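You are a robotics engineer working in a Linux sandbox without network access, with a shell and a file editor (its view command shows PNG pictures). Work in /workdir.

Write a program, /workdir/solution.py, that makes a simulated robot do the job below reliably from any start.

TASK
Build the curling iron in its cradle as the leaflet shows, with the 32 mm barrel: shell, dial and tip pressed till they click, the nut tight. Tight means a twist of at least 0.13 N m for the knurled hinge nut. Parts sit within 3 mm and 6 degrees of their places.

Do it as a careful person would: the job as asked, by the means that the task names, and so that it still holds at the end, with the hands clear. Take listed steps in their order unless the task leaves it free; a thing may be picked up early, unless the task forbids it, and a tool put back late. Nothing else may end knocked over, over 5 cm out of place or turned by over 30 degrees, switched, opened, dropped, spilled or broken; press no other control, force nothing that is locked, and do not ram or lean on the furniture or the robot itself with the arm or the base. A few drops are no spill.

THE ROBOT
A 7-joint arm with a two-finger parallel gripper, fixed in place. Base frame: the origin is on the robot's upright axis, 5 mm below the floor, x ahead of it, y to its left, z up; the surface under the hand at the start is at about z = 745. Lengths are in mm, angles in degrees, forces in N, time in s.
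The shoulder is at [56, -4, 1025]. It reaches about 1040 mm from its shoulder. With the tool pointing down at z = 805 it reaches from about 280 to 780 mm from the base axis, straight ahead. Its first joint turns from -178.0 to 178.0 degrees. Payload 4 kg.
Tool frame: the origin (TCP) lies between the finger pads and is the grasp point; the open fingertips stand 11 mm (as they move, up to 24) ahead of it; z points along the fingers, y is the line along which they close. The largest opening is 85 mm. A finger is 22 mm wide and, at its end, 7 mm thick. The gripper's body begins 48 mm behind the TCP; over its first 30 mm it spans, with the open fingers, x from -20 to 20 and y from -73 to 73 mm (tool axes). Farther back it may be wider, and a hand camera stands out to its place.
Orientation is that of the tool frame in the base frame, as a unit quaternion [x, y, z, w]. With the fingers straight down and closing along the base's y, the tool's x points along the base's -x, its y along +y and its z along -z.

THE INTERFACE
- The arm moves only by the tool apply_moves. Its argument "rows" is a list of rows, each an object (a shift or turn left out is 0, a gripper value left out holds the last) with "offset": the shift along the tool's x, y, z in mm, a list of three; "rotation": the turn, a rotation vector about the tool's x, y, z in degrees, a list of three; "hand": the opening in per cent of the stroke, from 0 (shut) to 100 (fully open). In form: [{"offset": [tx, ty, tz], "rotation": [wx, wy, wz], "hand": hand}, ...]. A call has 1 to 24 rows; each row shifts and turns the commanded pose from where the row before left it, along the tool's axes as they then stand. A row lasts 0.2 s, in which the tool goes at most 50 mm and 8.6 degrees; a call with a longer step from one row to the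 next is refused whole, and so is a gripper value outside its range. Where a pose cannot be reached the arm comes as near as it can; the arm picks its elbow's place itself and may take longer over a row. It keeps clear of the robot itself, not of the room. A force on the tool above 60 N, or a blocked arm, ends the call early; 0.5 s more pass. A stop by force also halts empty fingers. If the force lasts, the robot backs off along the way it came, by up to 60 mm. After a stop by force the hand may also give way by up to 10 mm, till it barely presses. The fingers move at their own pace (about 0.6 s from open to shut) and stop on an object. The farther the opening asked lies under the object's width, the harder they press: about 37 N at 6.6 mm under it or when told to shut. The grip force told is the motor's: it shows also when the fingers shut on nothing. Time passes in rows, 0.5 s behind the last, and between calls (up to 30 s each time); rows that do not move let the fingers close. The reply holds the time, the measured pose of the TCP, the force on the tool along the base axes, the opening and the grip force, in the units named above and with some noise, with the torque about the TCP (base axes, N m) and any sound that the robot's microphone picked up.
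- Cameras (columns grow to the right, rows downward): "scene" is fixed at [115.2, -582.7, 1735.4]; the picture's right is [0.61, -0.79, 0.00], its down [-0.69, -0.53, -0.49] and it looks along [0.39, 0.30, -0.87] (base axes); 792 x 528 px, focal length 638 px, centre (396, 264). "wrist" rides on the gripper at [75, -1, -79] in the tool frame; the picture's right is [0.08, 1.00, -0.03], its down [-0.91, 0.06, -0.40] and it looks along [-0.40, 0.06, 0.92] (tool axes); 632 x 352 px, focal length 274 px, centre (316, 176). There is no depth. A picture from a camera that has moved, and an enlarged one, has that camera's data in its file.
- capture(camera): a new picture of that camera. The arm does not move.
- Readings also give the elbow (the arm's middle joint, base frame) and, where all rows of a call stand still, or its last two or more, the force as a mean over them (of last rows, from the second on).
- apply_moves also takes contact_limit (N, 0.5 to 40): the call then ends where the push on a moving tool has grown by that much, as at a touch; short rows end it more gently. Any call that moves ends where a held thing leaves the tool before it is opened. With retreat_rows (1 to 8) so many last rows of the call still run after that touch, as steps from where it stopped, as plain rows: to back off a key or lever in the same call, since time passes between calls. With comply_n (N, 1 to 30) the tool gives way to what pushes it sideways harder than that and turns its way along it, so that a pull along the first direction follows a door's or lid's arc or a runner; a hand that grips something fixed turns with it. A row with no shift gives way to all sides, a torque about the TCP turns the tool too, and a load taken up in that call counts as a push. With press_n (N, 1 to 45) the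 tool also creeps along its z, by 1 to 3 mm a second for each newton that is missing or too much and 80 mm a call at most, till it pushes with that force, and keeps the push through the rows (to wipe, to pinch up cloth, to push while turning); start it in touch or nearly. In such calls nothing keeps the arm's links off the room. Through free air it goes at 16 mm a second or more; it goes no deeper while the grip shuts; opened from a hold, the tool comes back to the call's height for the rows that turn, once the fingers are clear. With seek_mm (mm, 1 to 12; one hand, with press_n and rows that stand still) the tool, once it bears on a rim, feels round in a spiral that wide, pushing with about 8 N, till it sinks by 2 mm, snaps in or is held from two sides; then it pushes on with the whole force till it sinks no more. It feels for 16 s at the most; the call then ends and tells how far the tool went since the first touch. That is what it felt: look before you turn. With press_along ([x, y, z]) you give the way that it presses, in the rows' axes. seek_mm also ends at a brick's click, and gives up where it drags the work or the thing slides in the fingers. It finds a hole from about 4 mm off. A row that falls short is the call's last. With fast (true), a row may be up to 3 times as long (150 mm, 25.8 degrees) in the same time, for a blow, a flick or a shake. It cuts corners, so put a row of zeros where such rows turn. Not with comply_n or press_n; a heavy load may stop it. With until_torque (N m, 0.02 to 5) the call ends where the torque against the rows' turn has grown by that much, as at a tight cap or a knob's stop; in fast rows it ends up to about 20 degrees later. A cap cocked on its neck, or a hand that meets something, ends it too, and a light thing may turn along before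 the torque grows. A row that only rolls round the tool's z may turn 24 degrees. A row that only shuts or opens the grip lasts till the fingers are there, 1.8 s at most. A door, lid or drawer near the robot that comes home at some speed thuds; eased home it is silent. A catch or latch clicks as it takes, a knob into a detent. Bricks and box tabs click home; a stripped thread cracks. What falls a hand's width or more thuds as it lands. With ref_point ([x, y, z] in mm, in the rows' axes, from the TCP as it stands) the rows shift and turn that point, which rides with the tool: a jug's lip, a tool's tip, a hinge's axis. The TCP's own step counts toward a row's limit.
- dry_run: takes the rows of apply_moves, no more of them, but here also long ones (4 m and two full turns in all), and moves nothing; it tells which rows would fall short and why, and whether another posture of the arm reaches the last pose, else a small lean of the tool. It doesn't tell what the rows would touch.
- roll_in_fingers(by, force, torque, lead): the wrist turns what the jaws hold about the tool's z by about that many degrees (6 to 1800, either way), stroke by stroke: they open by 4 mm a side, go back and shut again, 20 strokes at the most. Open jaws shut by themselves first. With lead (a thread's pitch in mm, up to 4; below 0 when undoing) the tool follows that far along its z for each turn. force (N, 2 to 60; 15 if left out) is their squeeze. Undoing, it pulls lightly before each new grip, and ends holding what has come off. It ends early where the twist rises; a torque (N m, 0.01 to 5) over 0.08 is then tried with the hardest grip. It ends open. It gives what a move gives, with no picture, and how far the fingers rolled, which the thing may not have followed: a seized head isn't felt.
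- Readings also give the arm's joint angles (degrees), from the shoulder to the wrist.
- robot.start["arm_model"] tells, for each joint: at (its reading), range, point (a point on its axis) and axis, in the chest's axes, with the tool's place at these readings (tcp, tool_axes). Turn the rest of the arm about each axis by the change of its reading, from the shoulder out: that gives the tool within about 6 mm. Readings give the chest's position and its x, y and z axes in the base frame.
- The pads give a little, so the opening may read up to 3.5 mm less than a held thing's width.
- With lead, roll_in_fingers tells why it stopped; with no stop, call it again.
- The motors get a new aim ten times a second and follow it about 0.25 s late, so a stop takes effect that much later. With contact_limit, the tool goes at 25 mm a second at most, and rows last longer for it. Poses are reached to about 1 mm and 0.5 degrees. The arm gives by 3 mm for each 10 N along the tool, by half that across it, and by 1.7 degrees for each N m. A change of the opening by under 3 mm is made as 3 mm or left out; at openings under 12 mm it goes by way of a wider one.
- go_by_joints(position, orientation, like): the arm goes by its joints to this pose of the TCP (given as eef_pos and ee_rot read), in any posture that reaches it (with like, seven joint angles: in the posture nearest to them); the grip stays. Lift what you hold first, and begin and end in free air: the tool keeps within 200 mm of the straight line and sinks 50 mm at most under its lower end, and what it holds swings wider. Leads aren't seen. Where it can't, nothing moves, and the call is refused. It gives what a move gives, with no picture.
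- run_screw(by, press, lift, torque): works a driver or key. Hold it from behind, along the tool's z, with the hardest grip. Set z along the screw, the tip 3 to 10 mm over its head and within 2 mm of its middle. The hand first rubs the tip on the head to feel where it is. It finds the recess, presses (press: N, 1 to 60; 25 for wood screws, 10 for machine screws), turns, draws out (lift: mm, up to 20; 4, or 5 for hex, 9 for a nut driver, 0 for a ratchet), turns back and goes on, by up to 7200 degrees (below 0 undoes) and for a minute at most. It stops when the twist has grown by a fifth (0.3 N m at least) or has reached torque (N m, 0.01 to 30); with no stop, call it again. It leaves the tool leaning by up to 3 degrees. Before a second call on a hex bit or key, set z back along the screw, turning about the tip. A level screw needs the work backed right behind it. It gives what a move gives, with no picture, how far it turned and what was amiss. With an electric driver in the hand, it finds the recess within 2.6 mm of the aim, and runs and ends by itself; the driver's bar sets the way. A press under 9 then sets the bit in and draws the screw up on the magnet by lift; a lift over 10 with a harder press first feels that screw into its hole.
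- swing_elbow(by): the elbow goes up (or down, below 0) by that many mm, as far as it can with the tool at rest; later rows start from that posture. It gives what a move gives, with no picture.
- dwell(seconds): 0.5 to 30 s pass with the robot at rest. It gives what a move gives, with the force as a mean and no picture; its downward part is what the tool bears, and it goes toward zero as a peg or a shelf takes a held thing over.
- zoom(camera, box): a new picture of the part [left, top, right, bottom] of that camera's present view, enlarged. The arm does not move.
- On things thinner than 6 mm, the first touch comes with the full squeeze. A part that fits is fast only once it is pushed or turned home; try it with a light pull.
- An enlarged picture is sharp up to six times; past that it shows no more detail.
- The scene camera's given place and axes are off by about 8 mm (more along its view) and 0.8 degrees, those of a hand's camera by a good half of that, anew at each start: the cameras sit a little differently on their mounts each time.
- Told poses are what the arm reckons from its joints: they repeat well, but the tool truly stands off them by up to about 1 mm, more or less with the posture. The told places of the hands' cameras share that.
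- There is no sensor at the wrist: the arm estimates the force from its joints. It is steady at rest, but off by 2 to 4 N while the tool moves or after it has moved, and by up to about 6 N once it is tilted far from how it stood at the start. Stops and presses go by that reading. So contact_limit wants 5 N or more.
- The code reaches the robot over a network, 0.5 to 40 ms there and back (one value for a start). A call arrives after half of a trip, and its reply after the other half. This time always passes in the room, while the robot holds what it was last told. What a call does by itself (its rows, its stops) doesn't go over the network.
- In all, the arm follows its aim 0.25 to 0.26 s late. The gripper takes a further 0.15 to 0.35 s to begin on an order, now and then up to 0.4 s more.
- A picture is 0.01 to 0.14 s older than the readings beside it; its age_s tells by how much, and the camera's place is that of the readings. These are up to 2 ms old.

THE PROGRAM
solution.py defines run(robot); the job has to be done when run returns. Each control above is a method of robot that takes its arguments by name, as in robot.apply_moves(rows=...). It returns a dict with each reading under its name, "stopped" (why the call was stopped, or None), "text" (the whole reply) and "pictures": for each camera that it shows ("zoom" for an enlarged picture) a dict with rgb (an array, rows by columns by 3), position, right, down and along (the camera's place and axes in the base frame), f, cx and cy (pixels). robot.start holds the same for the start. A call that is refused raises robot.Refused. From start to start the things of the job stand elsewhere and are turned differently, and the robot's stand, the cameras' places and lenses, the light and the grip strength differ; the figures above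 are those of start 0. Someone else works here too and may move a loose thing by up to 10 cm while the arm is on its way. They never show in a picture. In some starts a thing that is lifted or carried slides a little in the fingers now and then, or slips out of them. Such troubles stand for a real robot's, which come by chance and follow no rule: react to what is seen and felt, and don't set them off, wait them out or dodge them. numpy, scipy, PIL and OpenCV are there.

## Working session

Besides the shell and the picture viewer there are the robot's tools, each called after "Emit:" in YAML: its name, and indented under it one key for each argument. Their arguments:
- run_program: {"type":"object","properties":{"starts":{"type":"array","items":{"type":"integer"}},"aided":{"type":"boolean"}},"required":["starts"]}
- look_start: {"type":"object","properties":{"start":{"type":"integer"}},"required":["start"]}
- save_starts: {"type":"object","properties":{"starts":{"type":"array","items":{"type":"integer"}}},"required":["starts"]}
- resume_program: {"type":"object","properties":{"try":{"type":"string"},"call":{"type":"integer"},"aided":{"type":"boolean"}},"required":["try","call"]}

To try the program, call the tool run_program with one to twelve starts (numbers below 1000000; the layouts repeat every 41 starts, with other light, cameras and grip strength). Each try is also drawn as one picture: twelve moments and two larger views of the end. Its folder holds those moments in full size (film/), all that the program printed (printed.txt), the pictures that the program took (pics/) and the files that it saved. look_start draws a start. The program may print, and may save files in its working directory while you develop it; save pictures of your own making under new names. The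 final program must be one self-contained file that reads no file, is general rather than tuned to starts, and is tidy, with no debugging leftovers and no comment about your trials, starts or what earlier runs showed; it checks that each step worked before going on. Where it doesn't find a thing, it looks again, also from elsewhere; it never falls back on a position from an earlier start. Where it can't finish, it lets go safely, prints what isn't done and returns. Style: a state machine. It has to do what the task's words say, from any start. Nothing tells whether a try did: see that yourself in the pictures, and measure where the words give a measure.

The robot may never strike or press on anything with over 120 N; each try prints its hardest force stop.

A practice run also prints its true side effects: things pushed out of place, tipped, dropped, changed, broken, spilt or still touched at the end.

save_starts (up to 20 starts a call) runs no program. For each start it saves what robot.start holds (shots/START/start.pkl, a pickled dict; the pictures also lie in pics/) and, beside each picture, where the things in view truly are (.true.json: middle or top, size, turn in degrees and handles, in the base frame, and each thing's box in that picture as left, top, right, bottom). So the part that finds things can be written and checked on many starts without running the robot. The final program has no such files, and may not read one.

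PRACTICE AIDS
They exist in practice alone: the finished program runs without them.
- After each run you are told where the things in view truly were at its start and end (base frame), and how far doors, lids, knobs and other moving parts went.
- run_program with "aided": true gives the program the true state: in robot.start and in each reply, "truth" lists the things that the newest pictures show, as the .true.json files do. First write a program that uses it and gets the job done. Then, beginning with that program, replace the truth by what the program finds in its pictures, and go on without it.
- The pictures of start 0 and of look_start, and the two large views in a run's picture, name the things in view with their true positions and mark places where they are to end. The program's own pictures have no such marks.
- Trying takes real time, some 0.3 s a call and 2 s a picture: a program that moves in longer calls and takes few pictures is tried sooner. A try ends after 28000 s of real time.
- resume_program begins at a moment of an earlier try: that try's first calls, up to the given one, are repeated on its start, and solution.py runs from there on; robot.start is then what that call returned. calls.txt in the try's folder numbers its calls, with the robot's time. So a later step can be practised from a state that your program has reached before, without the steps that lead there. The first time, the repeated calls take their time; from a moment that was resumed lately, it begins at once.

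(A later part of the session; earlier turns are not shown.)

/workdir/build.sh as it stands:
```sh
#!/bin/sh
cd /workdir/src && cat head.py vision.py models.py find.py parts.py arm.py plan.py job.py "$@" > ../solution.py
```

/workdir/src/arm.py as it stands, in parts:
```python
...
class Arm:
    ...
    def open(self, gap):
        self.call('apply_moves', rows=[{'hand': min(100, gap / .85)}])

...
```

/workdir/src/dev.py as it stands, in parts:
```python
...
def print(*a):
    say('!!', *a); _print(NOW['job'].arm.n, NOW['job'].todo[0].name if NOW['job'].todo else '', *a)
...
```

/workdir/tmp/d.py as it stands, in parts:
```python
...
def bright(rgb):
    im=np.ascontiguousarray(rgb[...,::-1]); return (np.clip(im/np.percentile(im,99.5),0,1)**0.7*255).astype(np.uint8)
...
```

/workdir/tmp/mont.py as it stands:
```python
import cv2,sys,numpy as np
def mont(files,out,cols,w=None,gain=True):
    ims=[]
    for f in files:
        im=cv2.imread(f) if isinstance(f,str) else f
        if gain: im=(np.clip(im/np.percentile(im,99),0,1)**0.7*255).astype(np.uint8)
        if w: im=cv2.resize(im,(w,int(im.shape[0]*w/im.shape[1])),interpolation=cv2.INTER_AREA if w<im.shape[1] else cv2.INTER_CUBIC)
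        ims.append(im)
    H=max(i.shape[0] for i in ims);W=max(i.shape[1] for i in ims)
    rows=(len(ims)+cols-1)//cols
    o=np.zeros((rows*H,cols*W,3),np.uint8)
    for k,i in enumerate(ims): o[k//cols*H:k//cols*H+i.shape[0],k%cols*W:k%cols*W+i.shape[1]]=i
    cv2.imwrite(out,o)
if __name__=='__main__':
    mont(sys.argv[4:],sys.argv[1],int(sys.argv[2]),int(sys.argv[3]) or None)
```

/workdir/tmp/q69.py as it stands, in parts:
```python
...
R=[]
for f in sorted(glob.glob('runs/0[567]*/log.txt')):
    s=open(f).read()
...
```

```bash
cd /workdir && for f in runs/*/log.txt; do grep -H -A4 "TAKE \(board\|lower shell\).*width 6$" $f | grep -v "#" | cut -c6-210 | sed 's/\/log.txt//' | grep -v "APPROACH\|INSPECT" ; done | head -70
```

```text
032_start19:128 t263 cpu91 TAKE lower shell polar [695. -69. 782.  31.   5.  -9.] final False opening 14 width 6
032_start19-      135 apply   F [0.46, 1.9, -0.67] gap 5.6  
032_start19-136 t272 cpu91 SET_DOWN lower shell 
032_start19-      139 apply 7  F [-0.1, 0.6, -0.6] gap 5.2 stopped in row 4 
033_start0:120 t175 cpu21 TAKE lower shell polar [683. -40. 791.  26.   9. -18.] final False opening 20 width 6
033_start0-      125 apply   F [-0.35, 2.09, 2.98] gap 5.5  
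033_start0-126 t181 cpu21 SET_DOWN lower shell 
033_start0-      129 apply 7  F [-0.4, 3.5, 3.3] gap 5.5 stopped in row 8 
033_start10:118 t167 cpu21 TAKE lower shell polar [684. -71. 792.  36.  18. -24.] final False opening 20 width 6
033_start10-      123 apply   F [0.89, -0.34, 0.25] gap 5.6  
033_start10-124 t173 cpu21 SET_DOWN lower shell 
033_start5:125 t174 cpu21 TAKE lower shell polar [710. -84. 791.  17.  12. -38.] final False opening 20 width 6
033_start5-      130 apply   F [-0.28, -1.99, -1.0] gap 5.5  
033_start5-131 t180 cpu21 SET_DOWN lower shell 
033_start5-      133 apply 7  F [-1.2, -0.9, 1.2] gap 5.5 stopped in row 9 
033_start8:156 t215 cpu22 TAKE lower shell polar [696. -66. 785. -14. -10. -39.] final False opening 20 width 6
033_start8-      163 apply   F [1.1, 4.22, 2.14] gap 5.6  
033_start8-164 t223 cpu22 SET_DOWN lower shell 
034_start18:120 t174 cpu23 TAKE lower shell polar [695. -81. 787.  47.  15. -14.] final False opening 20 width 6
034_start18-      127 apply   F [-1.14, 0.17, 0.62] gap 5.6  
034_start18-128 t182 cpu23 SET_DOWN lower shell 
034_start18-      130 apply 7  F [-0.7, 0.1, 1.5] gap 5.6 stopped in row 8 
034_start8:153 t215 cpu24 TAKE lower shell polar [695. -66. 785. -14. -10. -39.] final False opening 20 width 6
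034_start8-      160 apply   F [0.64, 3.11, 0.84] gap 5.6  
034_start8-161 t223 cpu24 SET_DOWN lower shell 
035_start49:124 t178 cpu22 TAKE lower shell polar [695. -66. 785. -14. -10. -39.] final False opening 20 width 6
035_start49-      128 apply   F [0.96, 1.34, 1.53] gap 5.6  
035_start49-129 t184 cpu22 SET_DOWN lower shell 
044_start101:119 t186 cpu33 TAKE lower shell polar [694. -69. 782.  31.   5.  -9.] final False opening 14 width 6
044_start101-      122 apply   F [-0.05, 0.4, 0.85] gap 5.7  
044_start101-123 t191 cpu33 SET_DOWN lower shell 
044_start82:123 t182 cpu33 TAKE lower shell polar [683. -40. 792.  26.   9. -18.] final False opening 20 width 6
044_start82-      127 apply   F [0.13, -0.91, 1.69] gap 5.5  
044_start82-128 t188 cpu33 SET_DOWN lower shell 
044_start87:122 t184 cpu33 TAKE lower shell polar [710. -84. 792.  17.  11. -38.] final False opening 20 width 6
044_start87-      127 apply   F [0.62, -2.47, -2.48] gap 5.6  
044_start87-128 t190 cpu33 SET_DOWN lower shell 
044_start92:118 t177 cpu33 TAKE lower shell polar [684. -71. 791.  36.  18. -24.] final False opening 20 width 6
044_start92-      125 apply   F [0.16, 0.86, 0.13] gap 5.5  
044_start92-126 t185 cpu33 SET_DOWN lower shell 
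045_start21:119 t180 cpu26 TAKE lower shell polar [703. -61. 790. -41. -13. -15.] final False opening 20 width 6
045_start21-      125 apply   F [0.95, 0.11, -0.07] gap 5.5  
045_start21-126 t187 cpu26 SET_DOWN lower shell 
045_start22:170 t247 cpu29 TAKE lower shell polar [694. -85. 782.  41.  13. -15.] final False opening 20 width 6
045_start22-      177 apply   F [-2.25, -1.12, 0.0] gap 5.5  
045_start22-178 t254 cpu29 SET_DOWN lower shell 
050_start131:124 t186 cpu31 TAKE lower shell polar [717. -62. 786. -33. -22. -34.] final False opening 20 width 6
050_start131-      131 apply   F [-1.85, -2.17, 3.29] gap 6.1  
050_start131-132 t196 cpu31 SET_DOWN lower shell 
050_start131-      135 apply 7  F [-2.4, -0.3, 3.4] gap 6.1 stopped in row 9 
052_start141:123 t177 cpu30 TAKE lower shell polar [693. -81. 787.  47.  15. -14.] final False opening 20 width 6
052_start141-      130 apply   F [-0.91, 0.93, 0.4] gap 5.5  
052_start141-131 t185 cpu30 SET_DOWN lower shell 
052_start164:126 t185 cpu32 TAKE lower shell polar [682. -40. 791.  26.   9. -18.] final False opening 20 width 6
052_start164-      133 apply   F [0.36, 2.77, -0.36] gap 5.4  
052_start164-134 t192 cpu32 SET_DOWN lower shell 
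052_start164-      137 apply 7  F [-0.2, 0.8, 1.5] gap 5.4 stopped in row 8 
053_start169:124 t184 cpu32 TAKE lower shell polar [710. -84. 790.  17.  12. -38.] final False opening 20 width 6
053_start169-      129 apply   F [1.6, -0.33, 0.0] gap 5.6  
053_start169-130 t190 cpu32 SET_DOWN lower shell 
053_start174:115 t166 cpu32 TAKE lower shell polar [685. -71. 791.  36.  18. -24.] final False opening 20 width 6
053_start174-      122 apply   F [1.28, 0.48, 0.22] gap 5.5  
053_start174-123 t174 cpu32 SET_DOWN lower shell 
054_start182:125 t178 cpu30 TAKE lower shell polar [694. -81. 786.  47.  15. -14.] final False opening 20 width 6
054_start182-      132 apply   F [1.01, 1.42, 2.74] gap 5.5  
054_start182-133 t186 cpu30 SET_DOWN lower shell 
054_start183:126 t189 cpu33 TAKE lower shell polar [649. -72. 783.  34.  11. -17.] final False opening 14 width 6
054_start183-      129 apply   F [-2.18, 2.16, 1.51] gap 5.7  
054_start183-130 t194 cpu33 SET_DOWN lower shell 
054_start183-      133 apply 7  F [-0.9, 0.0, 1.9] gap 5.7 stopped in row 8 
```

```bash
cd /workdir && for f in runs/*/log.txt; do grep -H -A8 "TAKE board.*width 6$" $f | cut -c6-170 | sed 's/\/log.txt//' | grep -v "APPROACH\|INSPECT\|SET_DOWN" | head -5; done | head -50; grep -c "TAKE lower shell.*width 6$" runs/*/log.txt | grep -v ":0" | wc -l; grep -B4 -A3 "left the tool" runs/074_start121/log.txt runs/067_start30/log.txt | cut -c6-200
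```

```text
067_start39:233 t313 cpu46 TAKE board polar [671. -75. 783. -12.  -8. -39.] final False opening 20 width 6
067_start39-      239 apply   F [-3.37, -0.3, -1.33] gap 6.0  
067_start39-   #37 sight board 2 0.99 [-0.63 -0.8   0.23  0.    0.   -0.48]
067_start39-   #38 sight board 2 0.98 [ 0.01 -0.15  0.18  0.   -0.   -0.04]
067_start39-259 t362 cpu50 TAKE board polar [601. -26. 771.  79.  -0.   0.] final True opening 31 width 17.4
072_start39:236 t314 cpu44 TAKE board polar [671. -75. 783. -12.  -8. -39.] final False opening 20 width 6
072_start39-      243 apply   F [-1.82, -1.97, 0.18] gap 6.0  
072_start39-      250 apply 7  F [-0.6, -2.7, 2.0] gap 6.0 stopped in row 8 
072_start39-   #37 sight board 2 0.99 [0.07 0.64 0.24 0.   0.   0.38]
072_start39-   #38 sight board 2 0.99 [-0.03 -0.16  0.1   0.   -0.   -0.02]
072_start80:246 t326 cpu44 TAKE board polar [672. -75. 783. -12.  -8. -39.] final False opening 20 width 6
072_start80-      252 apply   F [0.49, 0.03, 1.51] gap 6.0  
072_start80-   #39 sight board 2 0.99 [ 0.84 -1.26  0.22  0.    0.   -0.31]
072_start80-   #40 sight board 2 0.99 [-0.25  0.16  0.08 -0.   -0.   -0.01]
072_start80-271 t375 cpu49 TAKE board polar [662.  -6. 771.  79.  -0.   0.] final True opening 31 width 17.4
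074_start121:278 t376 cpu71 TAKE board polar [672. -75. 783. -12.  -8. -39.] final False opening 20 width 6
074_start121-      285 apply   F [-0.47, -0.8, 1.2] gap 6.0  
074_start121-   #42 sight board 2 0.98 [ 0.57 -0.55  0.26 -0.    0.    0.01]
074_start121-   #43 sight board 2 0.98 [ 0.2  -0.29  0.12 -0.    0.    0.02]
074_start121-304 t426 cpu77 TAKE board polar [661.  -6. 771.  79.  -0.  -0.] final True opening 31 width 17.4
074_start70:251 t332 cpu45 TAKE board polar [677. -51. 791.  86.  -0.  -6.] final False opening 20 width 6
074_start70-      257 apply   F [1.05, -1.15, 1.0] gap 6.1  
074_start70-      262 apply 7  F [0.4, -0.9, 3.0] gap 6.1 stopped in row 8 
074_start70-   #37 sight board 2 0.99 [-0.57 -1.34  0.07  0.    0.    1.16]
074_start70-   #38 sight board 2 0.99 [-0.15  0.1   0.11  0.    0.    0.02]
083_start10:270 t365 cpu57 TAKE board polar [ 506.  -43.  790. -103.    0.    0.] final False opening 20 width 6
083_start10-      274 apply   F [-0.06, -1.19, 0.41] gap 6.0  
083_start10-      278 apply 7  F [0.5, 0.4, -0.3] gap 6.0 stopped in row 8 
083_start10-   #42 sight board 2 0.99 [ 0.16 -0.18  0.26 -0.    0.    0.75]
083_start10-   #43 sight board 2 0.98 [-0.02  0.33  0.06  0.    0.   -0.02]
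51
074_start121/log.txt-   #16 sight lower shell 3 0.95 [ 0.12  0.04 -0.01 -0.    0.    0.01]
074_start121/log.txt-129 t191 cpu39 TAKE lower shell polar [706. -49. 763. -76. -10.  -2.] final False opening 50 width 36
074_start121/log.txt-      136 apply   F [-0.16, -0.75, -0.03] gap 36.0  
074_start121/log.txt-137 t199 cpu39 SET_DOWN lower shell 
074_start121/log.txt:      138 apply   F [0.8, 0.0, 0.6] gap 0.0 stopped in row 5: the held thing left the tool; the commanded pose is now the measured one heard: thud
074_start121/log.txt:!! set_down: stopped in row 5: the held thing left the tool; the commanded pose is now the measured one
074_start121/log.txt-138 t210 cpu49 RECOVER lower shell 
074_start121/log.txt-139 t211 cpu49 APPROACH lower shell 
074_start121/log.txt-139 t211 cpu49 LOOK_FOR_PART lower shell 

067_start30/log.txt-   #14 sight lower shell 3 0.97 [-0.57  0.06  0.16  0.   -0.    0.02]
067_start30/log.txt-128 t186 cpu33 TAKE lower shell polar [705. -63. 761. -30. -10. -17.] final False opening 50 width 36
067_start30/log.txt-      133 apply   F [-0.18, 0.77, 0.87] gap 36.0  
067_start30/log.txt-134 t192 cpu33 SET_DOWN lower shell 
067_start30/log.txt:      135 apply   F [-1.1, 0.3, -1.1] gap 0.0 stopped in row 7: the held thing left the tool; the commanded pose is now the measured one 
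067_start30/log.txt:!! set_down: stopped in row 7: the held thing left the tool; the commanded pose is now the measured one
067_start30/log.txt-135 t195 cpu34 RECOVER lower shell 
067_start30/log.txt-136 t196 cpu34 APPROACH lower shell 
067_start30/log.txt-136 t196 cpu34 LOOK_FOR_PART lower shell 
```

```bash
cd /workdir && rm -rf src_bak11 && cp -r src src_bak11 && cp solution.py tmp/final_090.py && cat > solution.py <<'E'
def run(robot):
    s = robot.start
    print(s['clock'], s['eef_pos'], s['finger_gap'], s['gripper_force'])
    robot.capture(camera='wrist')
    robot.zoom(camera='wrist', box=[166, 140, 466, 307])
    robot.capture(camera='scene')
    for i in range(6):
        r = robot.dwell(seconds=1)
        print(r['clock'], r['finger_gap'], r['gripper_force'], r['stopped'])
        r = robot.zoom(camera='wrist', box=[166, 140, 466, 307])
        print([(t['name'], t['centre'], t['yaw'], t.get('tilt')) for t in r['truth'] if 'board' in t['name']])
E
```

```text
(no output)
```

Emit:
resume_program:
  try: "090_start408"
  call: 282
  aided: true

```text
start 408: the program ran to its end; ended at 382 s after 15 calls; force stops 0; side effects: none; picture: runs/091_start408/film.png
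truly, at the start (base frame, mm): lower handle shell middle [485.0, -585.0, 761.0], turned 54.0 degrees; medium barrel middle [627.0, -239.0, 753.0], turned 50.0 degrees; control board middle [267.0, -841.0, 755.0], turned 33.0 degrees; cord swivel middle [150.0, -499.0, 746.0], turned -98.0 degrees; power button middle [404.0, -174.0, 746.0], turned 148.0 degrees; iron clamp middle [332.0, -384.0, 750.0], turned 40.0 degrees; upper handle shell middle [61.0, -668.0, 745.0], turned 88.0 degrees; heat dial middle [132.0, -611.0, 744.0], turned 65.0 degrees; knurled hinge nut middle [469.0, -152.0, 744.0], turned -169.0 degrees; cool tip middle [521.0, -155.0, 752.0], turned 147.0 degrees
truly, at the end (base frame, mm): lower handle shell middle [378.0, -563.0, 778.0], turned -132.0 degrees; medium barrel middle [474.0, -456.0, 771.0], turned -132.0 degrees; control board middle [237.0, -762.0, 755.0], turned 50.0 degrees; cord swivel middle [150.0, -499.0, 746.0], turned -98.0 degrees; power button middle [404.0, -174.0, 746.0], turned 148.0 degrees; iron clamp middle [332.0, -384.0, 750.0], turned 40.0 degrees; upper handle shell middle [61.0, -668.0, 745.0], turned 88.0 degrees; heat dial middle [132.0, -611.0, 744.0], turned 65.0 degrees; knurled hinge nut middle [469.0, -152.0, 744.0], turned -169.0 degrees; cool tip middle [521.0, -155.0, 752.0], turned 147.0 degrees; leaflet middle [625.0, -688.0, 869.0], turned -134.0 degrees
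372.6 [222.5, -777.7, 810.8] 0.0 29.2
374.2 0.0 44.5 None
[('control board', [237.0, -762.0, 755.0], 50.0, 0)]
375.7 0.0 45.1 None
[('control board', [237.0, -762.0, 755.0], 50.0, 0)]
377.2 0.0 45.0 None
[('control board', [237.0, -762.0, 755.0], 50.0, 0)]
378.8 0.0 44.8 None
[('control board', [237.0, -762.0, 755.0], 50.0, 0)]
380.3 0.0 45.0 None
[('control board', [237.0, -762.0, 755.0], 50.0, 0)]
381.8 0.0 44.8 None
[('control board', [237.0, -762.0, 755.0], 50.0, 0)]
```

```bash
cd /workdir && sed -n 272,284p runs/090_start408/calls.txt; cat > solution.py <<'E'
import numpy as np
from scipy.spatial.transform import Rotation
def run(robot):
    s = robot.start
    print(s['text'])
    up = Rotation.from_quat(s['ee_rot']).as_matrix()[2]
    print(up)
    def look():
        r = robot.zoom(camera='wrist', box=[166, 140, 466, 307])
        print([(t['name'], t['centre'], t['yaw'], t.get('tilt')) for t in r['truth'] if 'board' in t['name']])
    look()
    for i in range(5):
        r = robot.apply_moves(rows=[{'offset': (up * 6).tolist()}])
        print(r['clock'], r['eef_pos'], r['finger_gap'], r['gripper_force'], r['stopped'])
        look()
E
```

```text
272 364.0 s apply_moves
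273 365.1 s dwell
274 365.1 s zoom
275 365.9 s apply_moves
276 366.7 s apply_moves
277 367.4 s apply_moves
278 368.1 s apply_moves
279 368.8 s apply_moves
280 370.6 s apply_moves
281 371.7 s apply_moves
282 372.6 s apply_moves
283 376.5 s apply_moves
284 377.6 s dwell
```

Emit:
resume_program:
  try: "090_start408"
  call: 281
  aided: true

```text
start 408: the program ran to its end; ended at 376 s after 11 calls; force stops 0; side effects: none; picture: runs/092_start408/film.png
truly, at the start (base frame, mm): lower handle shell middle [485.0, -585.0, 761.0], turned 54.0 degrees; medium barrel middle [627.0, -239.0, 753.0], turned 50.0 degrees; control board middle [267.0, -841.0, 755.0], turned 33.0 degrees; cord swivel middle [150.0, -499.0, 746.0], turned -98.0 degrees; power button middle [404.0, -174.0, 746.0], turned 148.0 degrees; iron clamp middle [332.0, -384.0, 750.0], turned 40.0 degrees; upper handle shell middle [61.0, -668.0, 745.0], turned 88.0 degrees; heat dial middle [132.0, -611.0, 744.0], turned 65.0 degrees; knurled hinge nut middle [469.0, -152.0, 744.0], turned -169.0 degrees; cool tip middle [521.0, -155.0, 752.0], turned 147.0 degrees
truly, at the end (base frame, mm): lower handle shell middle [378.0, -563.0, 778.0], turned -132.0 degrees; medium barrel middle [474.0, -456.0, 771.0], turned -132.0 degrees; control board middle [248.0, -766.0, 755.0], turned 37.0 degrees; cord swivel middle [150.0, -499.0, 746.0], turned -98.0 degrees; power button middle [404.0, -174.0, 746.0], turned 148.0 degrees; iron clamp middle [332.0, -384.0, 750.0], turned 40.0 degrees; upper handle shell middle [61.0, -668.0, 745.0], turned 88.0 degrees; heat dial middle [132.0, -611.0, 744.0], turned 65.0 degrees; knurled hinge nut middle [469.0, -152.0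, 744.0], turned -169.0 degrees; cool tip middle [521.0, -155.0, 752.0], turned 147.0 degrees; leaflet middle [625.0, -688.0, 869.0], turned -134.0 degrees
clock: 371.7
eef_pos: [223.1, -778.5, 787.3]
ee_rot: [0.948, -0.261, 0.161, 0.091]
ft_force: [-1.5, 0.2, 3.1]
mean force: [-1.75, 0.83, 2.27]
moment: [0.12, -0.34, 0.25]
finger_gap: 5.9
gripper_force: 53.7
joint angles: [-88.0, 73.5, -20.6, 32.0, 7.3, 59.0, 51.2]
elbow: [67.9, -403.0, 1147.1]
joints allow a turn about the tool's z of: [240.0, -130.0]
chest position: [-0.1, -0.0, 1024.8]
chest axes: [[1.0, 0.0, 0.0], [0.0, 1.0, 0.0], [0.0, 0.0, 1.0]]
[ 0.35239609  0.08840321 -0.93166618]
[('control board', [252.0, -768.0, 756.0], 32.0, 4)]
372.4 [222.5, -777.6, 790.3] 5.9 54.1 None
[('control board', [251.0, -767.0, 759.0], 32.0, 6)]
373.8 [222.5, -777.9, 797.3] 0.0 44.6 stopped in row 1: the held thing left the tool; the commanded pose is now the measured one
[('control board', [248.0, -766.0, 755.0], 37.0, 0)]
374.4 [222.3, -778.4, 802.9] 0.0 45.3 stopped in row 1: the held thing left the tool; the commanded pose is now the measured one
[('control board', [248.0, -766.0, 755.0], 37.0, 0)]
375.1 [222.4, -778.3, 809.3] 0.0 44.9 None
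[('control board', [248.0, -766.0, 755.0], 37.0, 0)]
375.9 [222.6, -778.2, 815.3] 0.0 45.0 None
[('control board', [248.0, -766.0, 755.0], 37.0, 0)]
```

```bash
cd /workdir && python3 - <<'E'
exec(open('/workdir/tmp/d.py').read())
f=sorted(glob.glob('runs/092_start408/pics/*zoom.png'),key=lambda s:int(os.path.basename(s).split('_')[0]))[-6:-3]
mont([bright(cv2.imread(x)[...,::-1]) for x in f],'/workdir/tmp/a.png',3,gain=False)
E
```

```text
(no output)
```

View /workdir/tmp/a.png

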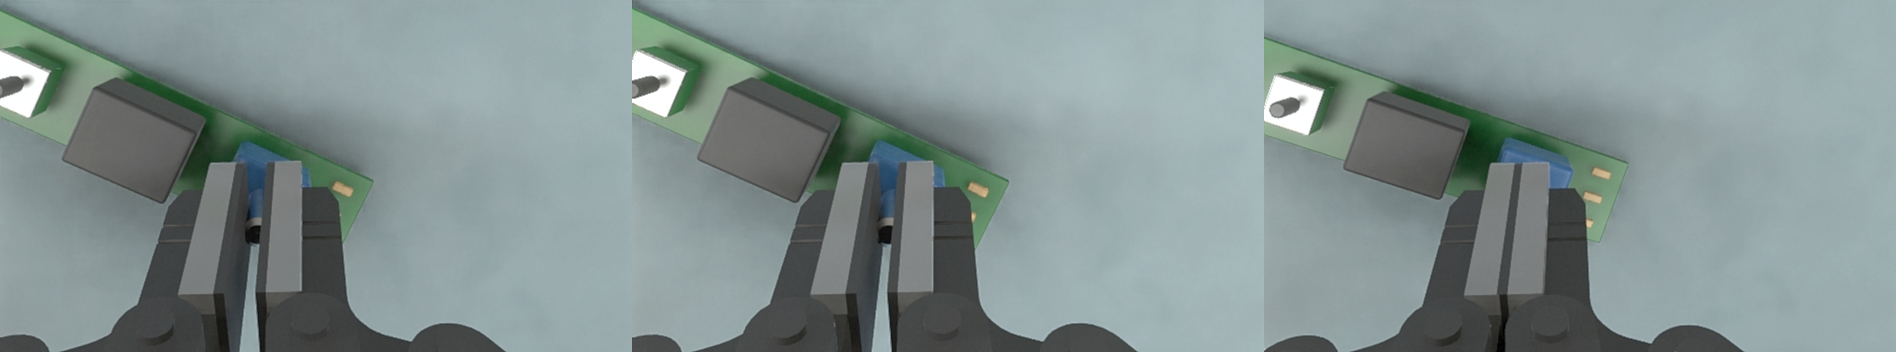

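```bash
cd /workdir && cat > solution.py <<'E'
import numpy as np
from scipy.spatial.transform import Rotation
def run(robot):
    s = robot.start
    up = Rotation.from_quat(s['ee_rot']).as_matrix()[2]
    def look(r):
        z = robot.zoom(camera='wrist', box=[166, 140, 466, 307])
        print(r['clock'], r['eef_pos'], r['finger_gap'], [(t['centre'], t['yaw'], t.get('tilt'), t['foot_top_z']) for t in z['truth'] if 'board' in t['name']])
    look(robot.apply_moves(rows=[{'offset': (up * 7).tolist()}]))
    for i in range(4):
        look(robot.dwell(seconds=1.5))
    for i in range(5):
        look(robot.apply_moves(rows=[{'offset': (up * 2).tolist()}]))
E
```

```text
(no output)
```

Emit:
resume_program:
  try: "090_start408"
  call: 281
  aided: true

```text
start 408: the program ran to its end; ended at 384 s after 20 calls; force stops 0; side effects: mi board is still touched; picture: runs/093_start408/film.png
truly, at the start (base frame, mm): lower handle shell middle [485.0, -585.0, 761.0], turned 54.0 degrees; medium barrel middle [627.0, -239.0, 753.0], turned 50.0 degrees; control board middle [267.0, -841.0, 755.0], turned 33.0 degrees; cord swivel middle [150.0, -499.0, 746.0], turned -98.0 degrees; power button middle [404.0, -174.0, 746.0], turned 148.0 degrees; iron clamp middle [332.0, -384.0, 750.0], turned 40.0 degrees; upper handle shell middle [61.0, -668.0, 745.0], turned 88.0 degrees; heat dial middle [132.0, -611.0, 744.0], turned 65.0 degrees; knurled hinge nut middle [469.0, -152.0, 744.0], turned -169.0 degrees; cool tip middle [521.0, -155.0, 752.0], turned 147.0 degrees
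truly, at the end (base frame, mm): lower handle shell middle [378.0, -563.0, 778.0], turned -132.0 degrees; medium barrel middle [474.0, -456.0, 771.0], turned -132.0 degrees; control board middle [251.0, -768.0, 771.0], turned 32.0 degrees; cord swivel middle [150.0, -499.0, 746.0], turned -98.0 degrees; power button middle [404.0, -174.0, 746.0], turned 148.0 degrees; iron clamp middle [332.0, -384.0, 750.0], turned 40.0 degrees; upper handle shell middle [61.0, -668.0, 745.0], turned 88.0 degrees; heat dial middle [132.0, -611.0, 744.0], turned 65.0 degrees; knurled hinge nut middle [469.0, -152.0, 744.0], turned -169.0 degrees; cool tip middle [521.0, -155.0, 752.0], turned 147.0 degrees; leaflet middle [625.0, -688.0, 869.0], turned -134.0 degrees
372.4 [222.3, -777.5, 791.5] 5.9 [([251.0, -767.0, 760.0], 32.0, 6, [738.0, 782.0])]
374.4 [222.6, -777.9, 792.0] 5.9 [([251.0, -768.0, 760.0], 32.0, 6, [738.0, 782.0])]
376.5 [222.6, -777.9, 791.9] 5.9 [([251.0, -768.0, 760.0], 32.0, 6, [738.0, 782.0])]
378.5 [222.6, -777.9, 791.9] 5.9 [([251.0, -768.0, 760.0], 32.0, 6, [738.0, 782.0])]
380.5 [222.6, -777.9, 791.9] 5.9 [([251.0, -768.0, 760.0], 32.0, 6, [738.0, 782.0])]
381.3 [222.8, -778.2, 794.2] 5.9 [([251.0, -768.0, 762.0], 32.0, 6, [740.0, 785.0])]
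382.0 [223.1, -778.5, 796.5] 5.9 [([251.0, -768.0, 765.0], 32.0, 6, [742.0, 787.0])]
382.7 [222.9, -778.5, 798.4] 5.9 [([251.0, -768.0, 767.0], 32.0, 6, [744.0, 789.0])]
383.5 [223.1, -778.5, 800.7] 5.9 [([251.0, -768.0, 769.0], 32.0, 6, [747.0, 791.0])]
384.2 [223.0, -778.1, 803.1] 5.9 [([251.0, -768.0, 771.0], 32.0, 6, [749.0, 794.0])]
```

```bash
cd /workdir && ./build.sh && cmp solution.py tmp/final_090.py && echo same
```

```text
same
```

Emit:
run_program:
  starts: [411,412,413,414,415,416,417,418,419,420,421,422]
  aided: false

```text
start 411: the program ran to its end; ended at 1037 s after 732 calls; force stops 0; side effects: none; picture: runs/094_start411/film.png
truly, at the start (base frame, mm): lower handle shell middle [555.0, -524.0, 765.0], turned 100.0 degrees; medium barrel middle [517.0, 282.0, 757.0], turned 91.0 degrees; control board middle [397.0, -456.0, 758.0], turned 124.0 degrees; cord swivel middle [324.0, -371.0, 749.0], turned -83.0 degrees; power button middle [399.0, 121.0, 750.0], turned -108.0 degrees; iron clamp middle [377.0, -111.0, 754.0], turned 107.0 degrees; upper handle shell middle [725.0, -413.0, 749.0], turned -129.0 degrees; heat dial middle [377.0, 191.0, 747.0], turned -119.0 degrees; knurled hinge nut middle [444.0, -369.0, 747.0], turned 62.0 degrees; cool tip middle [341.0, 275.0, 756.0], turned -139.0 degrees; leaflet middle [752.0, -81.0, 873.0], turned -90.0 degrees
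truly, at the end (base frame, mm): lower handle shell middle [542.0, -159.0, 782.0], turned -93.0 degrees; medium barrel middle [549.0, -15.0, 775.0], turned -94.0 degrees; cord swivel middle [538.0, -258.0, 774.0], turned -93.0 degrees; iron clamp middle [529.0, -91.0, 784.0], turned -93.0 degrees; upper handle shell middle [541.0, -172.0, 783.0], turned -93.0 degrees; heat dial middle [543.0, -143.0, 799.0], turned -92.0 degrees; knurled hinge nut middle [546.0, -71.0, 803.0], turned 150.0 degrees; cool tip middle [554.0, 85.0, 775.0], turned -78.0 degrees; leaflet middle [752.0, -81.0, 873.0], turned -90.0 degrees
The curling iron is built.

start 412: the program ran to its end; ended at 1026 s after 718 calls; force stops 0; side effects: none; picture: runs/094_start412/film.png
truly, at the start (base frame, mm): lower handle shell middle [357.0, -253.0, 763.0], turned -27.0 degrees; medium barrel middle [485.0, 352.0, 755.0], turned 91.0 degrees; control board middle [376.0, -341.0, 756.0], turned -44.0 degrees; cord swivel middle [512.0, -389.0, 747.0], turned -114.0 degrees; power button middle [462.0, 499.0, 748.0], turned -158.0 degrees; iron clamp middle [307.0, 35.0, 752.0], turned -85.0 degrees; upper handle shell middle [376.0, -559.0, 747.0], turned -157.0 degrees; heat dial middle [439.0, 143.0, 745.0], turned -97.0 degrees; knurled hinge nut middle [588.0, -192.0, 745.0], turned -18.0 degrees; cool tip middle [348.0, 448.0, 754.0], turned -143.0 degrees; thin barrel middle [413.0, 304.0, 753.0], turned 89.0 degrees; thick barrel middle [559.0, 283.0, 758.0], turned 70.0 degrees; leaflet middle [758.0, -151.0, 871.0], turned -82.0 degrees
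truly, at the end (base frame, mm): lower handle shell middle [526.0, -84.0, 780.0], turned -93.0 degrees; medium barrel middle [533.0, 60.0, 773.0], turned 177.0 degrees; cord swivel middle [522.0, -183.0, 772.0], turned -93.0 degrees; power button middle [525.0, -127.0, 785.0], turned -72.0 degrees; iron clamp middle [513.0, -16.0, 782.0], turned -93.0 degrees; upper handle shell middle [526.0, -98.0, 781.0], turned -93.0 degrees; heat dial middle [528.0, -67.0, 797.0], turned -92.0 degrees; knurled hinge nut middle [530.0, 4.0, 801.0], turned 71.0 degrees; cool tip middle [538.0, 160.0, 772.0], turned -23.0 degrees; leaflet middle [758.0, -151.0, 871.0], turned -82.0 degrees
The curling iron is built.

start 413: the program ran to its end; ended at 1029 s after 753 calls; force stops 0; side effects: none; picture: runs/094_start413/film.png
truly, at the start (base frame, mm): lower handle shell middle [355.0, -708.0, 757.0], turned -11.0 degrees; medium barrel middle [636.0, -7.0, 749.0], turned 49.0 degrees; control board middle [319.0, -511.0, 750.0], turned -2.0 degrees; cord swivel middle [415.0, -104.0, 741.0], turned -51.0 degrees; power button middle [136.0, -463.0, 742.0], turned 93.0 degrees; iron clamp middle [290.0, -321.0, 746.0], turned -111.0 degrees; upper handle shell middle [463.0, -563.0, 741.0], turned -149.0 degrees; heat dial middle [274.0, -211.0, 739.0], turned -101.0 degrees; knurled hinge nut middle [235.0, -502.0, 739.0], turned -24.0 degrees; cool tip middle [577.0, 169.0, 748.0], turned 156.0 degrees
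truly, at the end (base frame, mm): lower handle shell middle [457.0, -375.0, 774.0], turned -123.0 degrees; medium barrel middle [535.0, -254.0, 766.0], turned -167.0 degrees; cord swivel middle [403.0, -459.0, 766.0], turned -123.0 degrees; power button middle [434.0, -412.0, 778.0], turned 149.0 degrees; iron clamp middle [479.0, -310.0, 776.0], turned -123.0 degrees; upper handle shell middle [449.0, -387.0, 775.0], turned -123.0 degrees; heat dial middle [466.0, -362.0, 791.0], turned -123.0 degrees; knurled hinge nut middle [505.0, -301.0, 795.0], turned 27.0 degrees; cool tip middle [589.0, -171.0, 766.0], turned -157.0 degrees
approach: the lower shell is no longer where it was
carry: the nut slid in the fingers
carry: the nut slid in the fingers
The curling iron is built.

start 414: the program ran to its end; ended at 2041 s after 1593 calls; force stops 0; side effects: none; picture: runs/094_start414/film.png
truly, at the start (base frame, mm): lower handle shell middle [323.0, -603.0, 763.0], turned -107.0 degrees; medium barrel middle [516.0, -159.0, 755.0], turned 48.0 degrees; control board middle [190.0, -719.0, 756.0], turned 68.0 degrees; cord swivel middle [125.0, -641.0, 747.0], turned -130.0 degrees; power button middle [499.0, 23.0, 748.0], turned 180.0 degrees; iron clamp middle [164.0, -348.0, 752.0], turned 55.0 degrees; upper handle shell middle [226.0, -796.0, 747.0], turned -117.0 degrees; heat dial middle [86.0, -689.0, 746.0], turned -33.0 degrees; knurled hinge nut middle [237.0, -361.0, 746.0], turned 161.0 degrees; cool tip middle [362.0, -68.0, 754.0], turned 176.0 degrees
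truly, at the end (base frame, mm): lower handle shell middle [293.0, -488.0, 780.0], turned -130.0 degrees; medium barrel middle [387.0, -378.0, 773.0], turned 154.0 degrees; cord swivel middle [230.0, -564.0, 772.0], turned -130.0 degrees; power button middle [266.0, -522.0, 785.0], turned -131.0 degrees; iron clamp middle [324.0, -426.0, 782.0], turned -131.0 degrees; upper handle shell middle [284.0, -499.0, 781.0], turned -130.0 degrees; heat dial middle [304.0, -476.0, 797.0], turned -130.0 degrees; knurled hinge nut middle [350.0, -421.0, 801.0], turned -87.0 degrees; cool tip middle [451.0, -302.0, 773.0], turned -54.0 degrees
approach: the swivel is no longer where it was
carry: stopped in row 8: the held thing left the tool; the commanded pose is now the measured one
approach: the dial is no longer where it was
approach: the nut is no longer where it was
The curling iron is built.

start 415: the program ran to its end; ended at 1001 s after 707 calls; force stops 0; side effects: none; picture: runs/094_start415/film.png
truly, at the start (base frame, mm): lower handle shell middle [279.0, -845.0, 769.0], turned 38.0 degrees; medium barrel middle [534.0, -82.0, 762.0], turned 61.0 degrees; control board middle [110.0, -596.0, 763.0], turned -124.0 degrees; cord swivel middle [-12.0, -763.0, 754.0], turned 26.0 degrees; power button middle [383.0, -101.0, 754.0], turned -63.0 degrees; iron clamp middle [237.0, -378.0, 758.0], turned 76.0 degrees; upper handle shell middle [176.0, -684.0, 753.0], turned -165.0 degrees; heat dial middle [21.0, -549.0, 752.0], turned -152.0 degrees; knurled hinge nut middle [370.0, -194.0, 752.0], turned -9.0 degrees; cool tip middle [351.0, -5.0, 760.0], turned 169.0 degrees; leaflet middle [641.0, -498.0, 878.0], turned -129.0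 degrees
truly, at the end (base frame, mm): lower handle shell middle [348.0, -457.0, 786.0], turned -122.0 degrees; medium barrel middle [424.0, -334.0, 779.0], turned -133.0 degrees; cord swivel middle [297.0, -541.0, 779.0], turned -122.0 degrees; power button middle [327.0, -494.0, 791.0], turned -6.0 degrees; iron clamp middle [369.0, -391.0, 788.0], turned -122.0 degrees; upper handle shell middle [341.0, -469.0, 788.0], turned -122.0 degrees; heat dial middle [358.0, -443.0, 803.0], turned -122.0 degrees; cool tip middle [477.0, -250.0, 779.0], turned 173.0 degrees
The curling iron is built.

start 416: the program ran to its end; ended at 1069 s after 774 calls; force stops 0; side effects: none; picture: runs/094_start416/film.png
truly, at the start (base frame, mm): lower handle shell middle [532.0, -698.0, 764.0], turned 114.0 degrees; medium barrel middle [534.0, 119.0, 756.0], turned 85.0 degrees; control board middle [281.0, -638.0, 757.0], turned -119.0 degrees; cord swivel middle [368.0, -529.0, 748.0], turned 135.0 degrees; power button middle [462.0, -595.0, 749.0], turned -21.0 degrees; iron clamp middle [295.0, -104.0, 753.0], turned -83.0 degrees; upper handle shell middle [271.0, -378.0, 748.0], turned 70.0 degrees; heat dial middle [357.0, 84.0, 747.0], turned 56.0 degrees; knurled hinge nut middle [368.0, 286.0, 747.0], turned 33.0 degrees; cool tip middle [446.0, 271.0, 755.0], turned 167.0 degrees
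truly, at the end (base frame, mm): lower handle shell middle [458.0, -296.0, 781.0], turned -105.0 degrees; medium barrel middle [494.0, -157.0, 774.0], turned -120.0 degrees; cord swivel middle [434.0, -393.0, 773.0], turned -104.0 degrees; iron clamp middle [458.0, -228.0, 783.0], turned -105.0 degrees; upper handle shell middle [454.0, -310.0, 782.0], turned -104.0 degrees; heat dial middle [462.0, -281.0, 798.0], turned -104.0 degrees; knurled hinge nut middle [480.0, -211.0, 802.0], turned 108.0 degrees; cool tip middle [520.0, -60.0, 774.0], turned 153.0 degrees; leaflet middle [646.0, -366.0, 872.0], turned -118.0 degrees
The curling iron is built.

start 417: the program ran to its end; ended at 1047 s after 724 calls; force stops 0; side effects: none; picture: runs/094_start417/film.png
truly, at the start (base frame, mm): lower handle shell middle [498.0, -455.0, 756.0], turned -116.0 degrees; medium barrel middle [534.0, -136.0, 748.0], turned 66.0 degrees; control board middle [49.0, -570.0, 750.0], turned -164.0 degrees; cord swivel middle [55.0, -672.0, 741.0], turned 9.0 degrees; power button middle [110.0, -628.0, 741.0], turned -98.0 degrees; iron clamp middle [219.0, -394.0, 745.0], turned 96.0 degrees; upper handle shell middle [303.0, -738.0, 740.0], turned -109.0 degrees; heat dial middle [334.0, -176.0, 739.0], turned -16.0 degrees; knurled hinge nut middle [349.0, -77.0, 739.0], turned -116.0 degrees; cool tip middle [434.0, 11.0, 747.0], turned -173.0 degrees; thick barrel middle [609.0, -231.0, 751.0], turned 43.0 degrees; thin barrel middle [508.0, -32.0, 747.0], turned 33.0 degrees; leaflet middle [642.0, -520.0, 865.0], turned -123.0 degrees
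truly, at the end (base frame, mm): lower handle shell middle [351.0, -476.0, 773.0], turned -125.0 degrees; medium barrel middle [433.0, -357.0, 766.0], turned 169.0 degrees; cord swivel middle [295.0, -558.0, 766.0], turned -124.0 degrees; power button middle [327.0, -513.0, 778.0], turned -37.0 degrees; iron clamp middle [375.0, -412.0, 775.0], turned -125.0 degrees; upper handle shell middle [343.0, -487.0, 775.0], turned -124.0 degrees; heat dial middle [361.0, -463.0, 790.0], turned -124.0 degrees; knurled hinge nut middle [401.0, -403.0, 795.0], turned -61.0 degrees; cool tip middle [490.0, -275.0, 766.0], turned -49.0 degrees
The curling iron is built.

start 418: the program ran to its end; ended at 1095 s after 755 calls; force stops 0; side effects: none; picture: runs/094_start418/film.png
truly, at the start (base frame, mm): lower handle shell middle [291.0, -833.0, 765.0], turned 175.0 degrees; medium barrel middle [652.0, -142.0, 757.0], turned 47.0 degrees; control board middle [148.0, -510.0, 758.0], turned -142.0 degrees; cord swivel middle [116.0, -711.0, 749.0], turned -92.0 degrees; power button middle [409.0, -134.0, 750.0], turned -87.0 degrees; iron clamp middle [300.0, -317.0, 754.0], turned 49.0 degrees; upper handle shell middle [387.0, -647.0, 749.0], turned -131.0 degrees; heat dial middle [469.0, -40.0, 747.0], turned 109.0 degrees; knurled hinge nut middle [94.0, -630.0, 747.0], turned 97.0 degrees; cool tip middle [717.0, 22.0, 756.0], turned 149.0 degrees
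truly, at the end (base frame, mm): lower handle shell middle [428.0, -465.0, 782.0], turned -128.0 degrees; medium barrel middle [517.0, -352.0, 775.0], turned -149.0 degrees; cord swivel middle [367.0, -544.0, 774.0], turned -128.0 degrees; iron clamp middle [456.0, -403.0, 784.0], turned -128.0 degrees; upper handle shell middle [419.0, -476.0, 783.0], turned -128.0 degrees; heat dial middle [438.0, -454.0, 799.0], turned -129.0 degrees; knurled hinge nut middle [482.0, -396.0, 803.0], turned 148.0 degrees; cool tip middle [578.0, -274.0, 774.0], turned 180.0 degrees
set_down: stopped in row 16: the held thing left the tool; the commanded pose is now the measured one
The curling iron is built.

start 419: the program ran to its end; ended at 979 s after 716 calls; force stops 0; side effects: none; picture: runs/094_start419/film.png
truly, at the start (base frame, mm): lower handle shell middle [710.0, -463.0, 757.0], turned -71.0 degrees; medium barrel middle [631.0, 194.0, 749.0], turned 71.0 degrees; control board middle [321.0, -497.0, 750.0], turned -112.0 degrees; cord swivel middle [491.0, -128.0, 741.0], turned 42.0 degrees; power button middle [453.0, -303.0, 742.0], turned 65.0 degrees; iron clamp middle [399.0, -141.0, 746.0], turned -104.0 degrees; upper handle shell middle [469.0, -517.0, 741.0], turned 62.0 degrees; heat dial middle [688.0, 1.0, 739.0], turned 163.0 degrees; knurled hinge nut middle [314.0, -338.0, 739.0], turned 96.0 degrees; cool tip middle [526.0, 312.0, 748.0], turned -164.0 degrees; leaflet middle [847.0, -129.0, 865.0], turned -113.0 degrees
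truly, at the end (base frame, mm): lower handle shell middle [567.0, -233.0, 774.0], turned -105.0 degrees; medium barrel middle [604.0, -94.0, 767.0], turned -157.0 degrees; cord swivel middle [543.0, -329.0, 766.0], turned -105.0 degrees; power button middle [557.0, -276.0, 779.0], turned 141.0 degrees; iron clamp middle [568.0, -164.0, 776.0], turned -105.0 degrees; upper handle shell middle [564.0, -247.0, 775.0], turned -105.0 degrees; heat dial middle [572.0, -218.0, 791.0], turned -104.0 degrees; cool tip middle [629.0, 2.0, 766.0], turned 120.0 degrees
The curling iron is built.

start 420: the program ran to its end; ended at 1022 s after 733 calls; force stops 0; side effects: none; picture: runs/094_start420/film.png
truly, at the start (base frame, mm): lower handle shell middle [504.0, -723.0, 769.0], turned 10.0 degrees; medium barrel middle [722.0, -58.0, 761.0], turned 58.0 degrees; control board middle [296.0, -523.0, 762.0], turned 142.0 degrees; cord swivel middle [510.0, -168.0, 753.0], turned -135.0 degrees; power button middle [356.0, -607.0, 754.0], turned -118.0 degrees; iron clamp middle [359.0, -348.0, 758.0], turned -134.0 degrees; upper handle shell middle [305.0, -673.0, 753.0], turned 141.0 degrees; heat dial middle [499.0, -70.0, 751.0], turned 83.0 degrees; knurled hinge nut middle [433.0, -577.0, 751.0], turned 44.0 degrees; cool tip middle [650.0, 143.0, 760.0], turned 145.0 degrees
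truly, at the end (base frame, mm): lower handle shell middle [528.0, -410.0, 786.0], turned -125.0 degrees; medium barrel middle [611.0, -293.0, 779.0], turned -130.0 degrees; cord swivel middle [471.0, -491.0, 778.0], turned -125.0 degrees; iron clamp middle [553.0, -346.0, 788.0], turned -126.0 degrees; upper handle shell middle [520.0, -422.0, 787.0], turned -125.0 degrees; heat dial middle [538.0, -396.0, 803.0], turned -125.0 degrees; knurled hinge nut middle [579.0, -338.0, 807.0], turned 101.0 degrees; cool tip middle [669.0, -211.0, 778.0], turned 122.0 degrees
The curling iron is built.

start 421: the program ran to its end; ended at 1002 s after 683 calls; force stops 0; side effects: none; picture: runs/094_start421/film.png
truly, at the start (base frame, mm): lower handle shell middle [691.0, -428.0, 762.0], turned -137.0 degrees; medium barrel middle [492.0, 262.0, 754.0], turned 89.0 degrees; control board middle [355.0, -567.0, 755.0], turned -108.0 degrees; cord swivel middle [664.0, -241.0, 746.0], turned -23.0 degrees; power button middle [328.0, 130.0, 747.0], turned 104.0 degrees; iron clamp middle [380.0, -172.0, 751.0], turned 90.0 degrees; upper handle shell middle [498.0, -458.0, 746.0], turned -43.0 degrees; heat dial middle [353.0, 29.0, 744.0], turned -87.0 degrees; knurled hinge nut middle [424.0, -336.0, 744.0], turned -102.0 degrees; cool tip middle [315.0, 345.0, 753.0], turned -148.0 degrees
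truly, at the end (base frame, mm): lower handle shell middle [546.0, -135.0, 779.0], turned -87.0 degrees; medium barrel middle [537.0, 9.0, 772.0], turned -115.0 degrees; cord swivel middle [552.0, -234.0, 771.0], turned -87.0 degrees; iron clamp middle [525.0, -69.0, 781.0], turned -87.0 degrees; upper handle shell middle [546.0, -149.0, 780.0], turned -87.0 degrees; heat dial middle [545.0, -119.0, 796.0], turned -86.0 degrees; knurled hinge nut middle [540.0, -47.0, 800.0], turned -7.0 degrees; cool tip middle [531.0, 108.0, 772.0], turned -74.0 degrees; leaflet middle [801.0, -104.0, 870.0], turned -88.0 degrees
The curling iron is built.

start 422: the program ran to its end; ended at 911 s after 795 calls; force stops 0; side effects: none; picture: runs/094_start422/film.png
truly, at the start (base frame, mm): lower handle shell middle [442.0, -508.0, 764.0], turned -139.0 degrees; medium barrel middle [627.0, -130.0, 756.0], turned 38.0 degrees; control board middle [129.0, -568.0, 757.0], turned 177.0 degrees; cord swivel middle [62.0, -692.0, 748.0], turned 76.0 degrees; power button middle [2.0, -529.0, 749.0], turned 6.0 degrees; iron clamp middle [205.0, -394.0, 753.0], turned -124.0 degrees; upper handle shell middle [159.0, -810.0, 748.0], turned 24.0 degrees; heat dial middle [238.0, -217.0, 746.0], turned -149.0 degrees; knurled hinge nut middle [335.0, -209.0, 746.0], turned -5.0 degrees; cool tip middle [587.0, 1.0, 755.0], turned 138.0 degrees
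truly, at the end (base frame, mm): 
carry: stopped in row 5: the held thing left the tool; the commanded pose is now the measured one
approach: the upper shell is no longer where it was
approach: the upper shell is no longer where it was
approach: the upper shell is no longer where it was
approach: the upper shell is no longer where it was
approach: the upper shell is no longer where it was
approach: the upper shell is no longer where it was
approach: the upper shell is no longer where it was
Not done: upper shell, dial, clamp, nut, tip.
```

View /workdir/runs/094_start422/film.png

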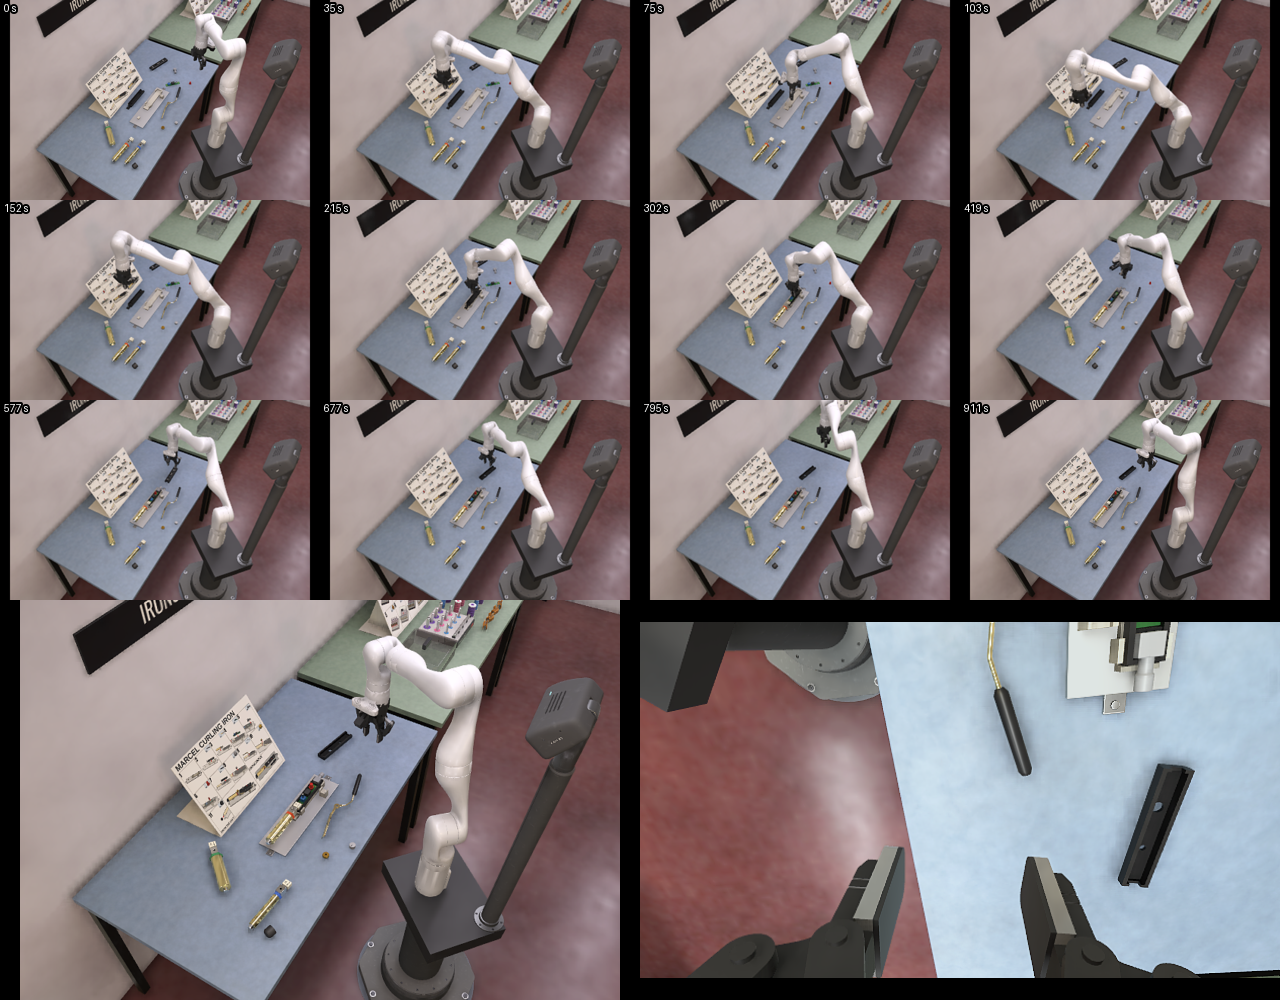

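```bash
cd /workdir; cmp solution.py tmp/final_090.py && echo same; awk '$1>395{printf "%s:%s%s ", $1, int($2), substr($4,1,1)}' runs/094_start422/calls.txt | cut -c1-2000
```

```text
same
396:464a 397:465a 398:467a 399:469a 400:471a 401:473a 402:475a 403:478a 404:480a 405:481a 406:482a 407:483a 408:484a 409:485a 410:488a 411:489d 412:489c 413:489z 414:491a 415:492d 416:492z 417:494a 418:495d 419:495c 420:495z 421:496a 422:498d 423:498z 424:499a 425:500d 426:500c 427:500z 428:502a 429:503d 430:503z 431:505a 432:508a 433:509a 434:510s 435:511d 436:511z 437:511z 438:511z 439:513a 440:514a 441:515d 442:515z 443:515z 444:515z 445:519a 446:520d 447:520z 448:520z 449:520z 450:521a 451:522a 452:524a 453:526a 454:527a 455:530a 456:530a 457:532a 458:534a 459:536a 460:539a 461:541d 462:541c 463:541z 464:542a 465:543a 466:544d 467:544z 468:546a 469:547d 470:547c 471:547z 472:549a 473:550d 474:550z 475:553a 476:557a 477:558d 478:558c 479:560a 480:561d 481:561c 482:563a 483:564d 484:564c 485:566a 486:567d 487:567z 488:567z 489:570a 490:575a 491:577a 492:577a 493:579d 494:579z 495:579z 496:579z 497:583a 498:584d 499:584z 500:584z 501:584z 502:585a 503:585a 504:586a 505:587a 506:588a 507:589a 508:591a 509:592a 510:593d 511:593z 512:593z 513:593z 514:595a 515:596d 516:597a 517:602a 518:603a 519:604d 520:604c 521:606a 522:607d 523:607c 524:608a 525:610d 526:610c 527:612a 528:613a 529:614d 530:614z 531:614z 532:615z 533:615z 534:616z 535:616z 536:618z 537:618z 538:619z 539:619z 540:620z 541:620z 542:622z 543:622z 544:624a 545:630a 546:631a 547:632a 548:633d 549:633z 550:633z 551:633z 552:635a 553:636a 554:637a 555:638d 556:638z 557:638z 558:638z 559:642a 560:643d 561:643z 562:644z 563:644z 564:645a 565:646a 566:651a 567:652a 568:653d 569:653c 570:655a 571:656d 572:656c 573:658a 574:659d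 575:659c 576:661a 577:662a 578:663d 579:663z 580:663z 581:665a 582:671a 583:672a 584:673d 585:673z 586:673z 587:673z 588:675a 589:676a 590:677a 591:678a 592:679d 593:679z 594:679z 595:683a 596:684d 597:684z 598:684z 599:684z 600:685a 601:687a 602:692a 603:693a 604:694a 605:695d 606:695c 607:697a 608:699a 609:700d 610:700c 611:701a 612:702a 613:703d 614:703c 615:706a 616:707d 617:707z 61
```

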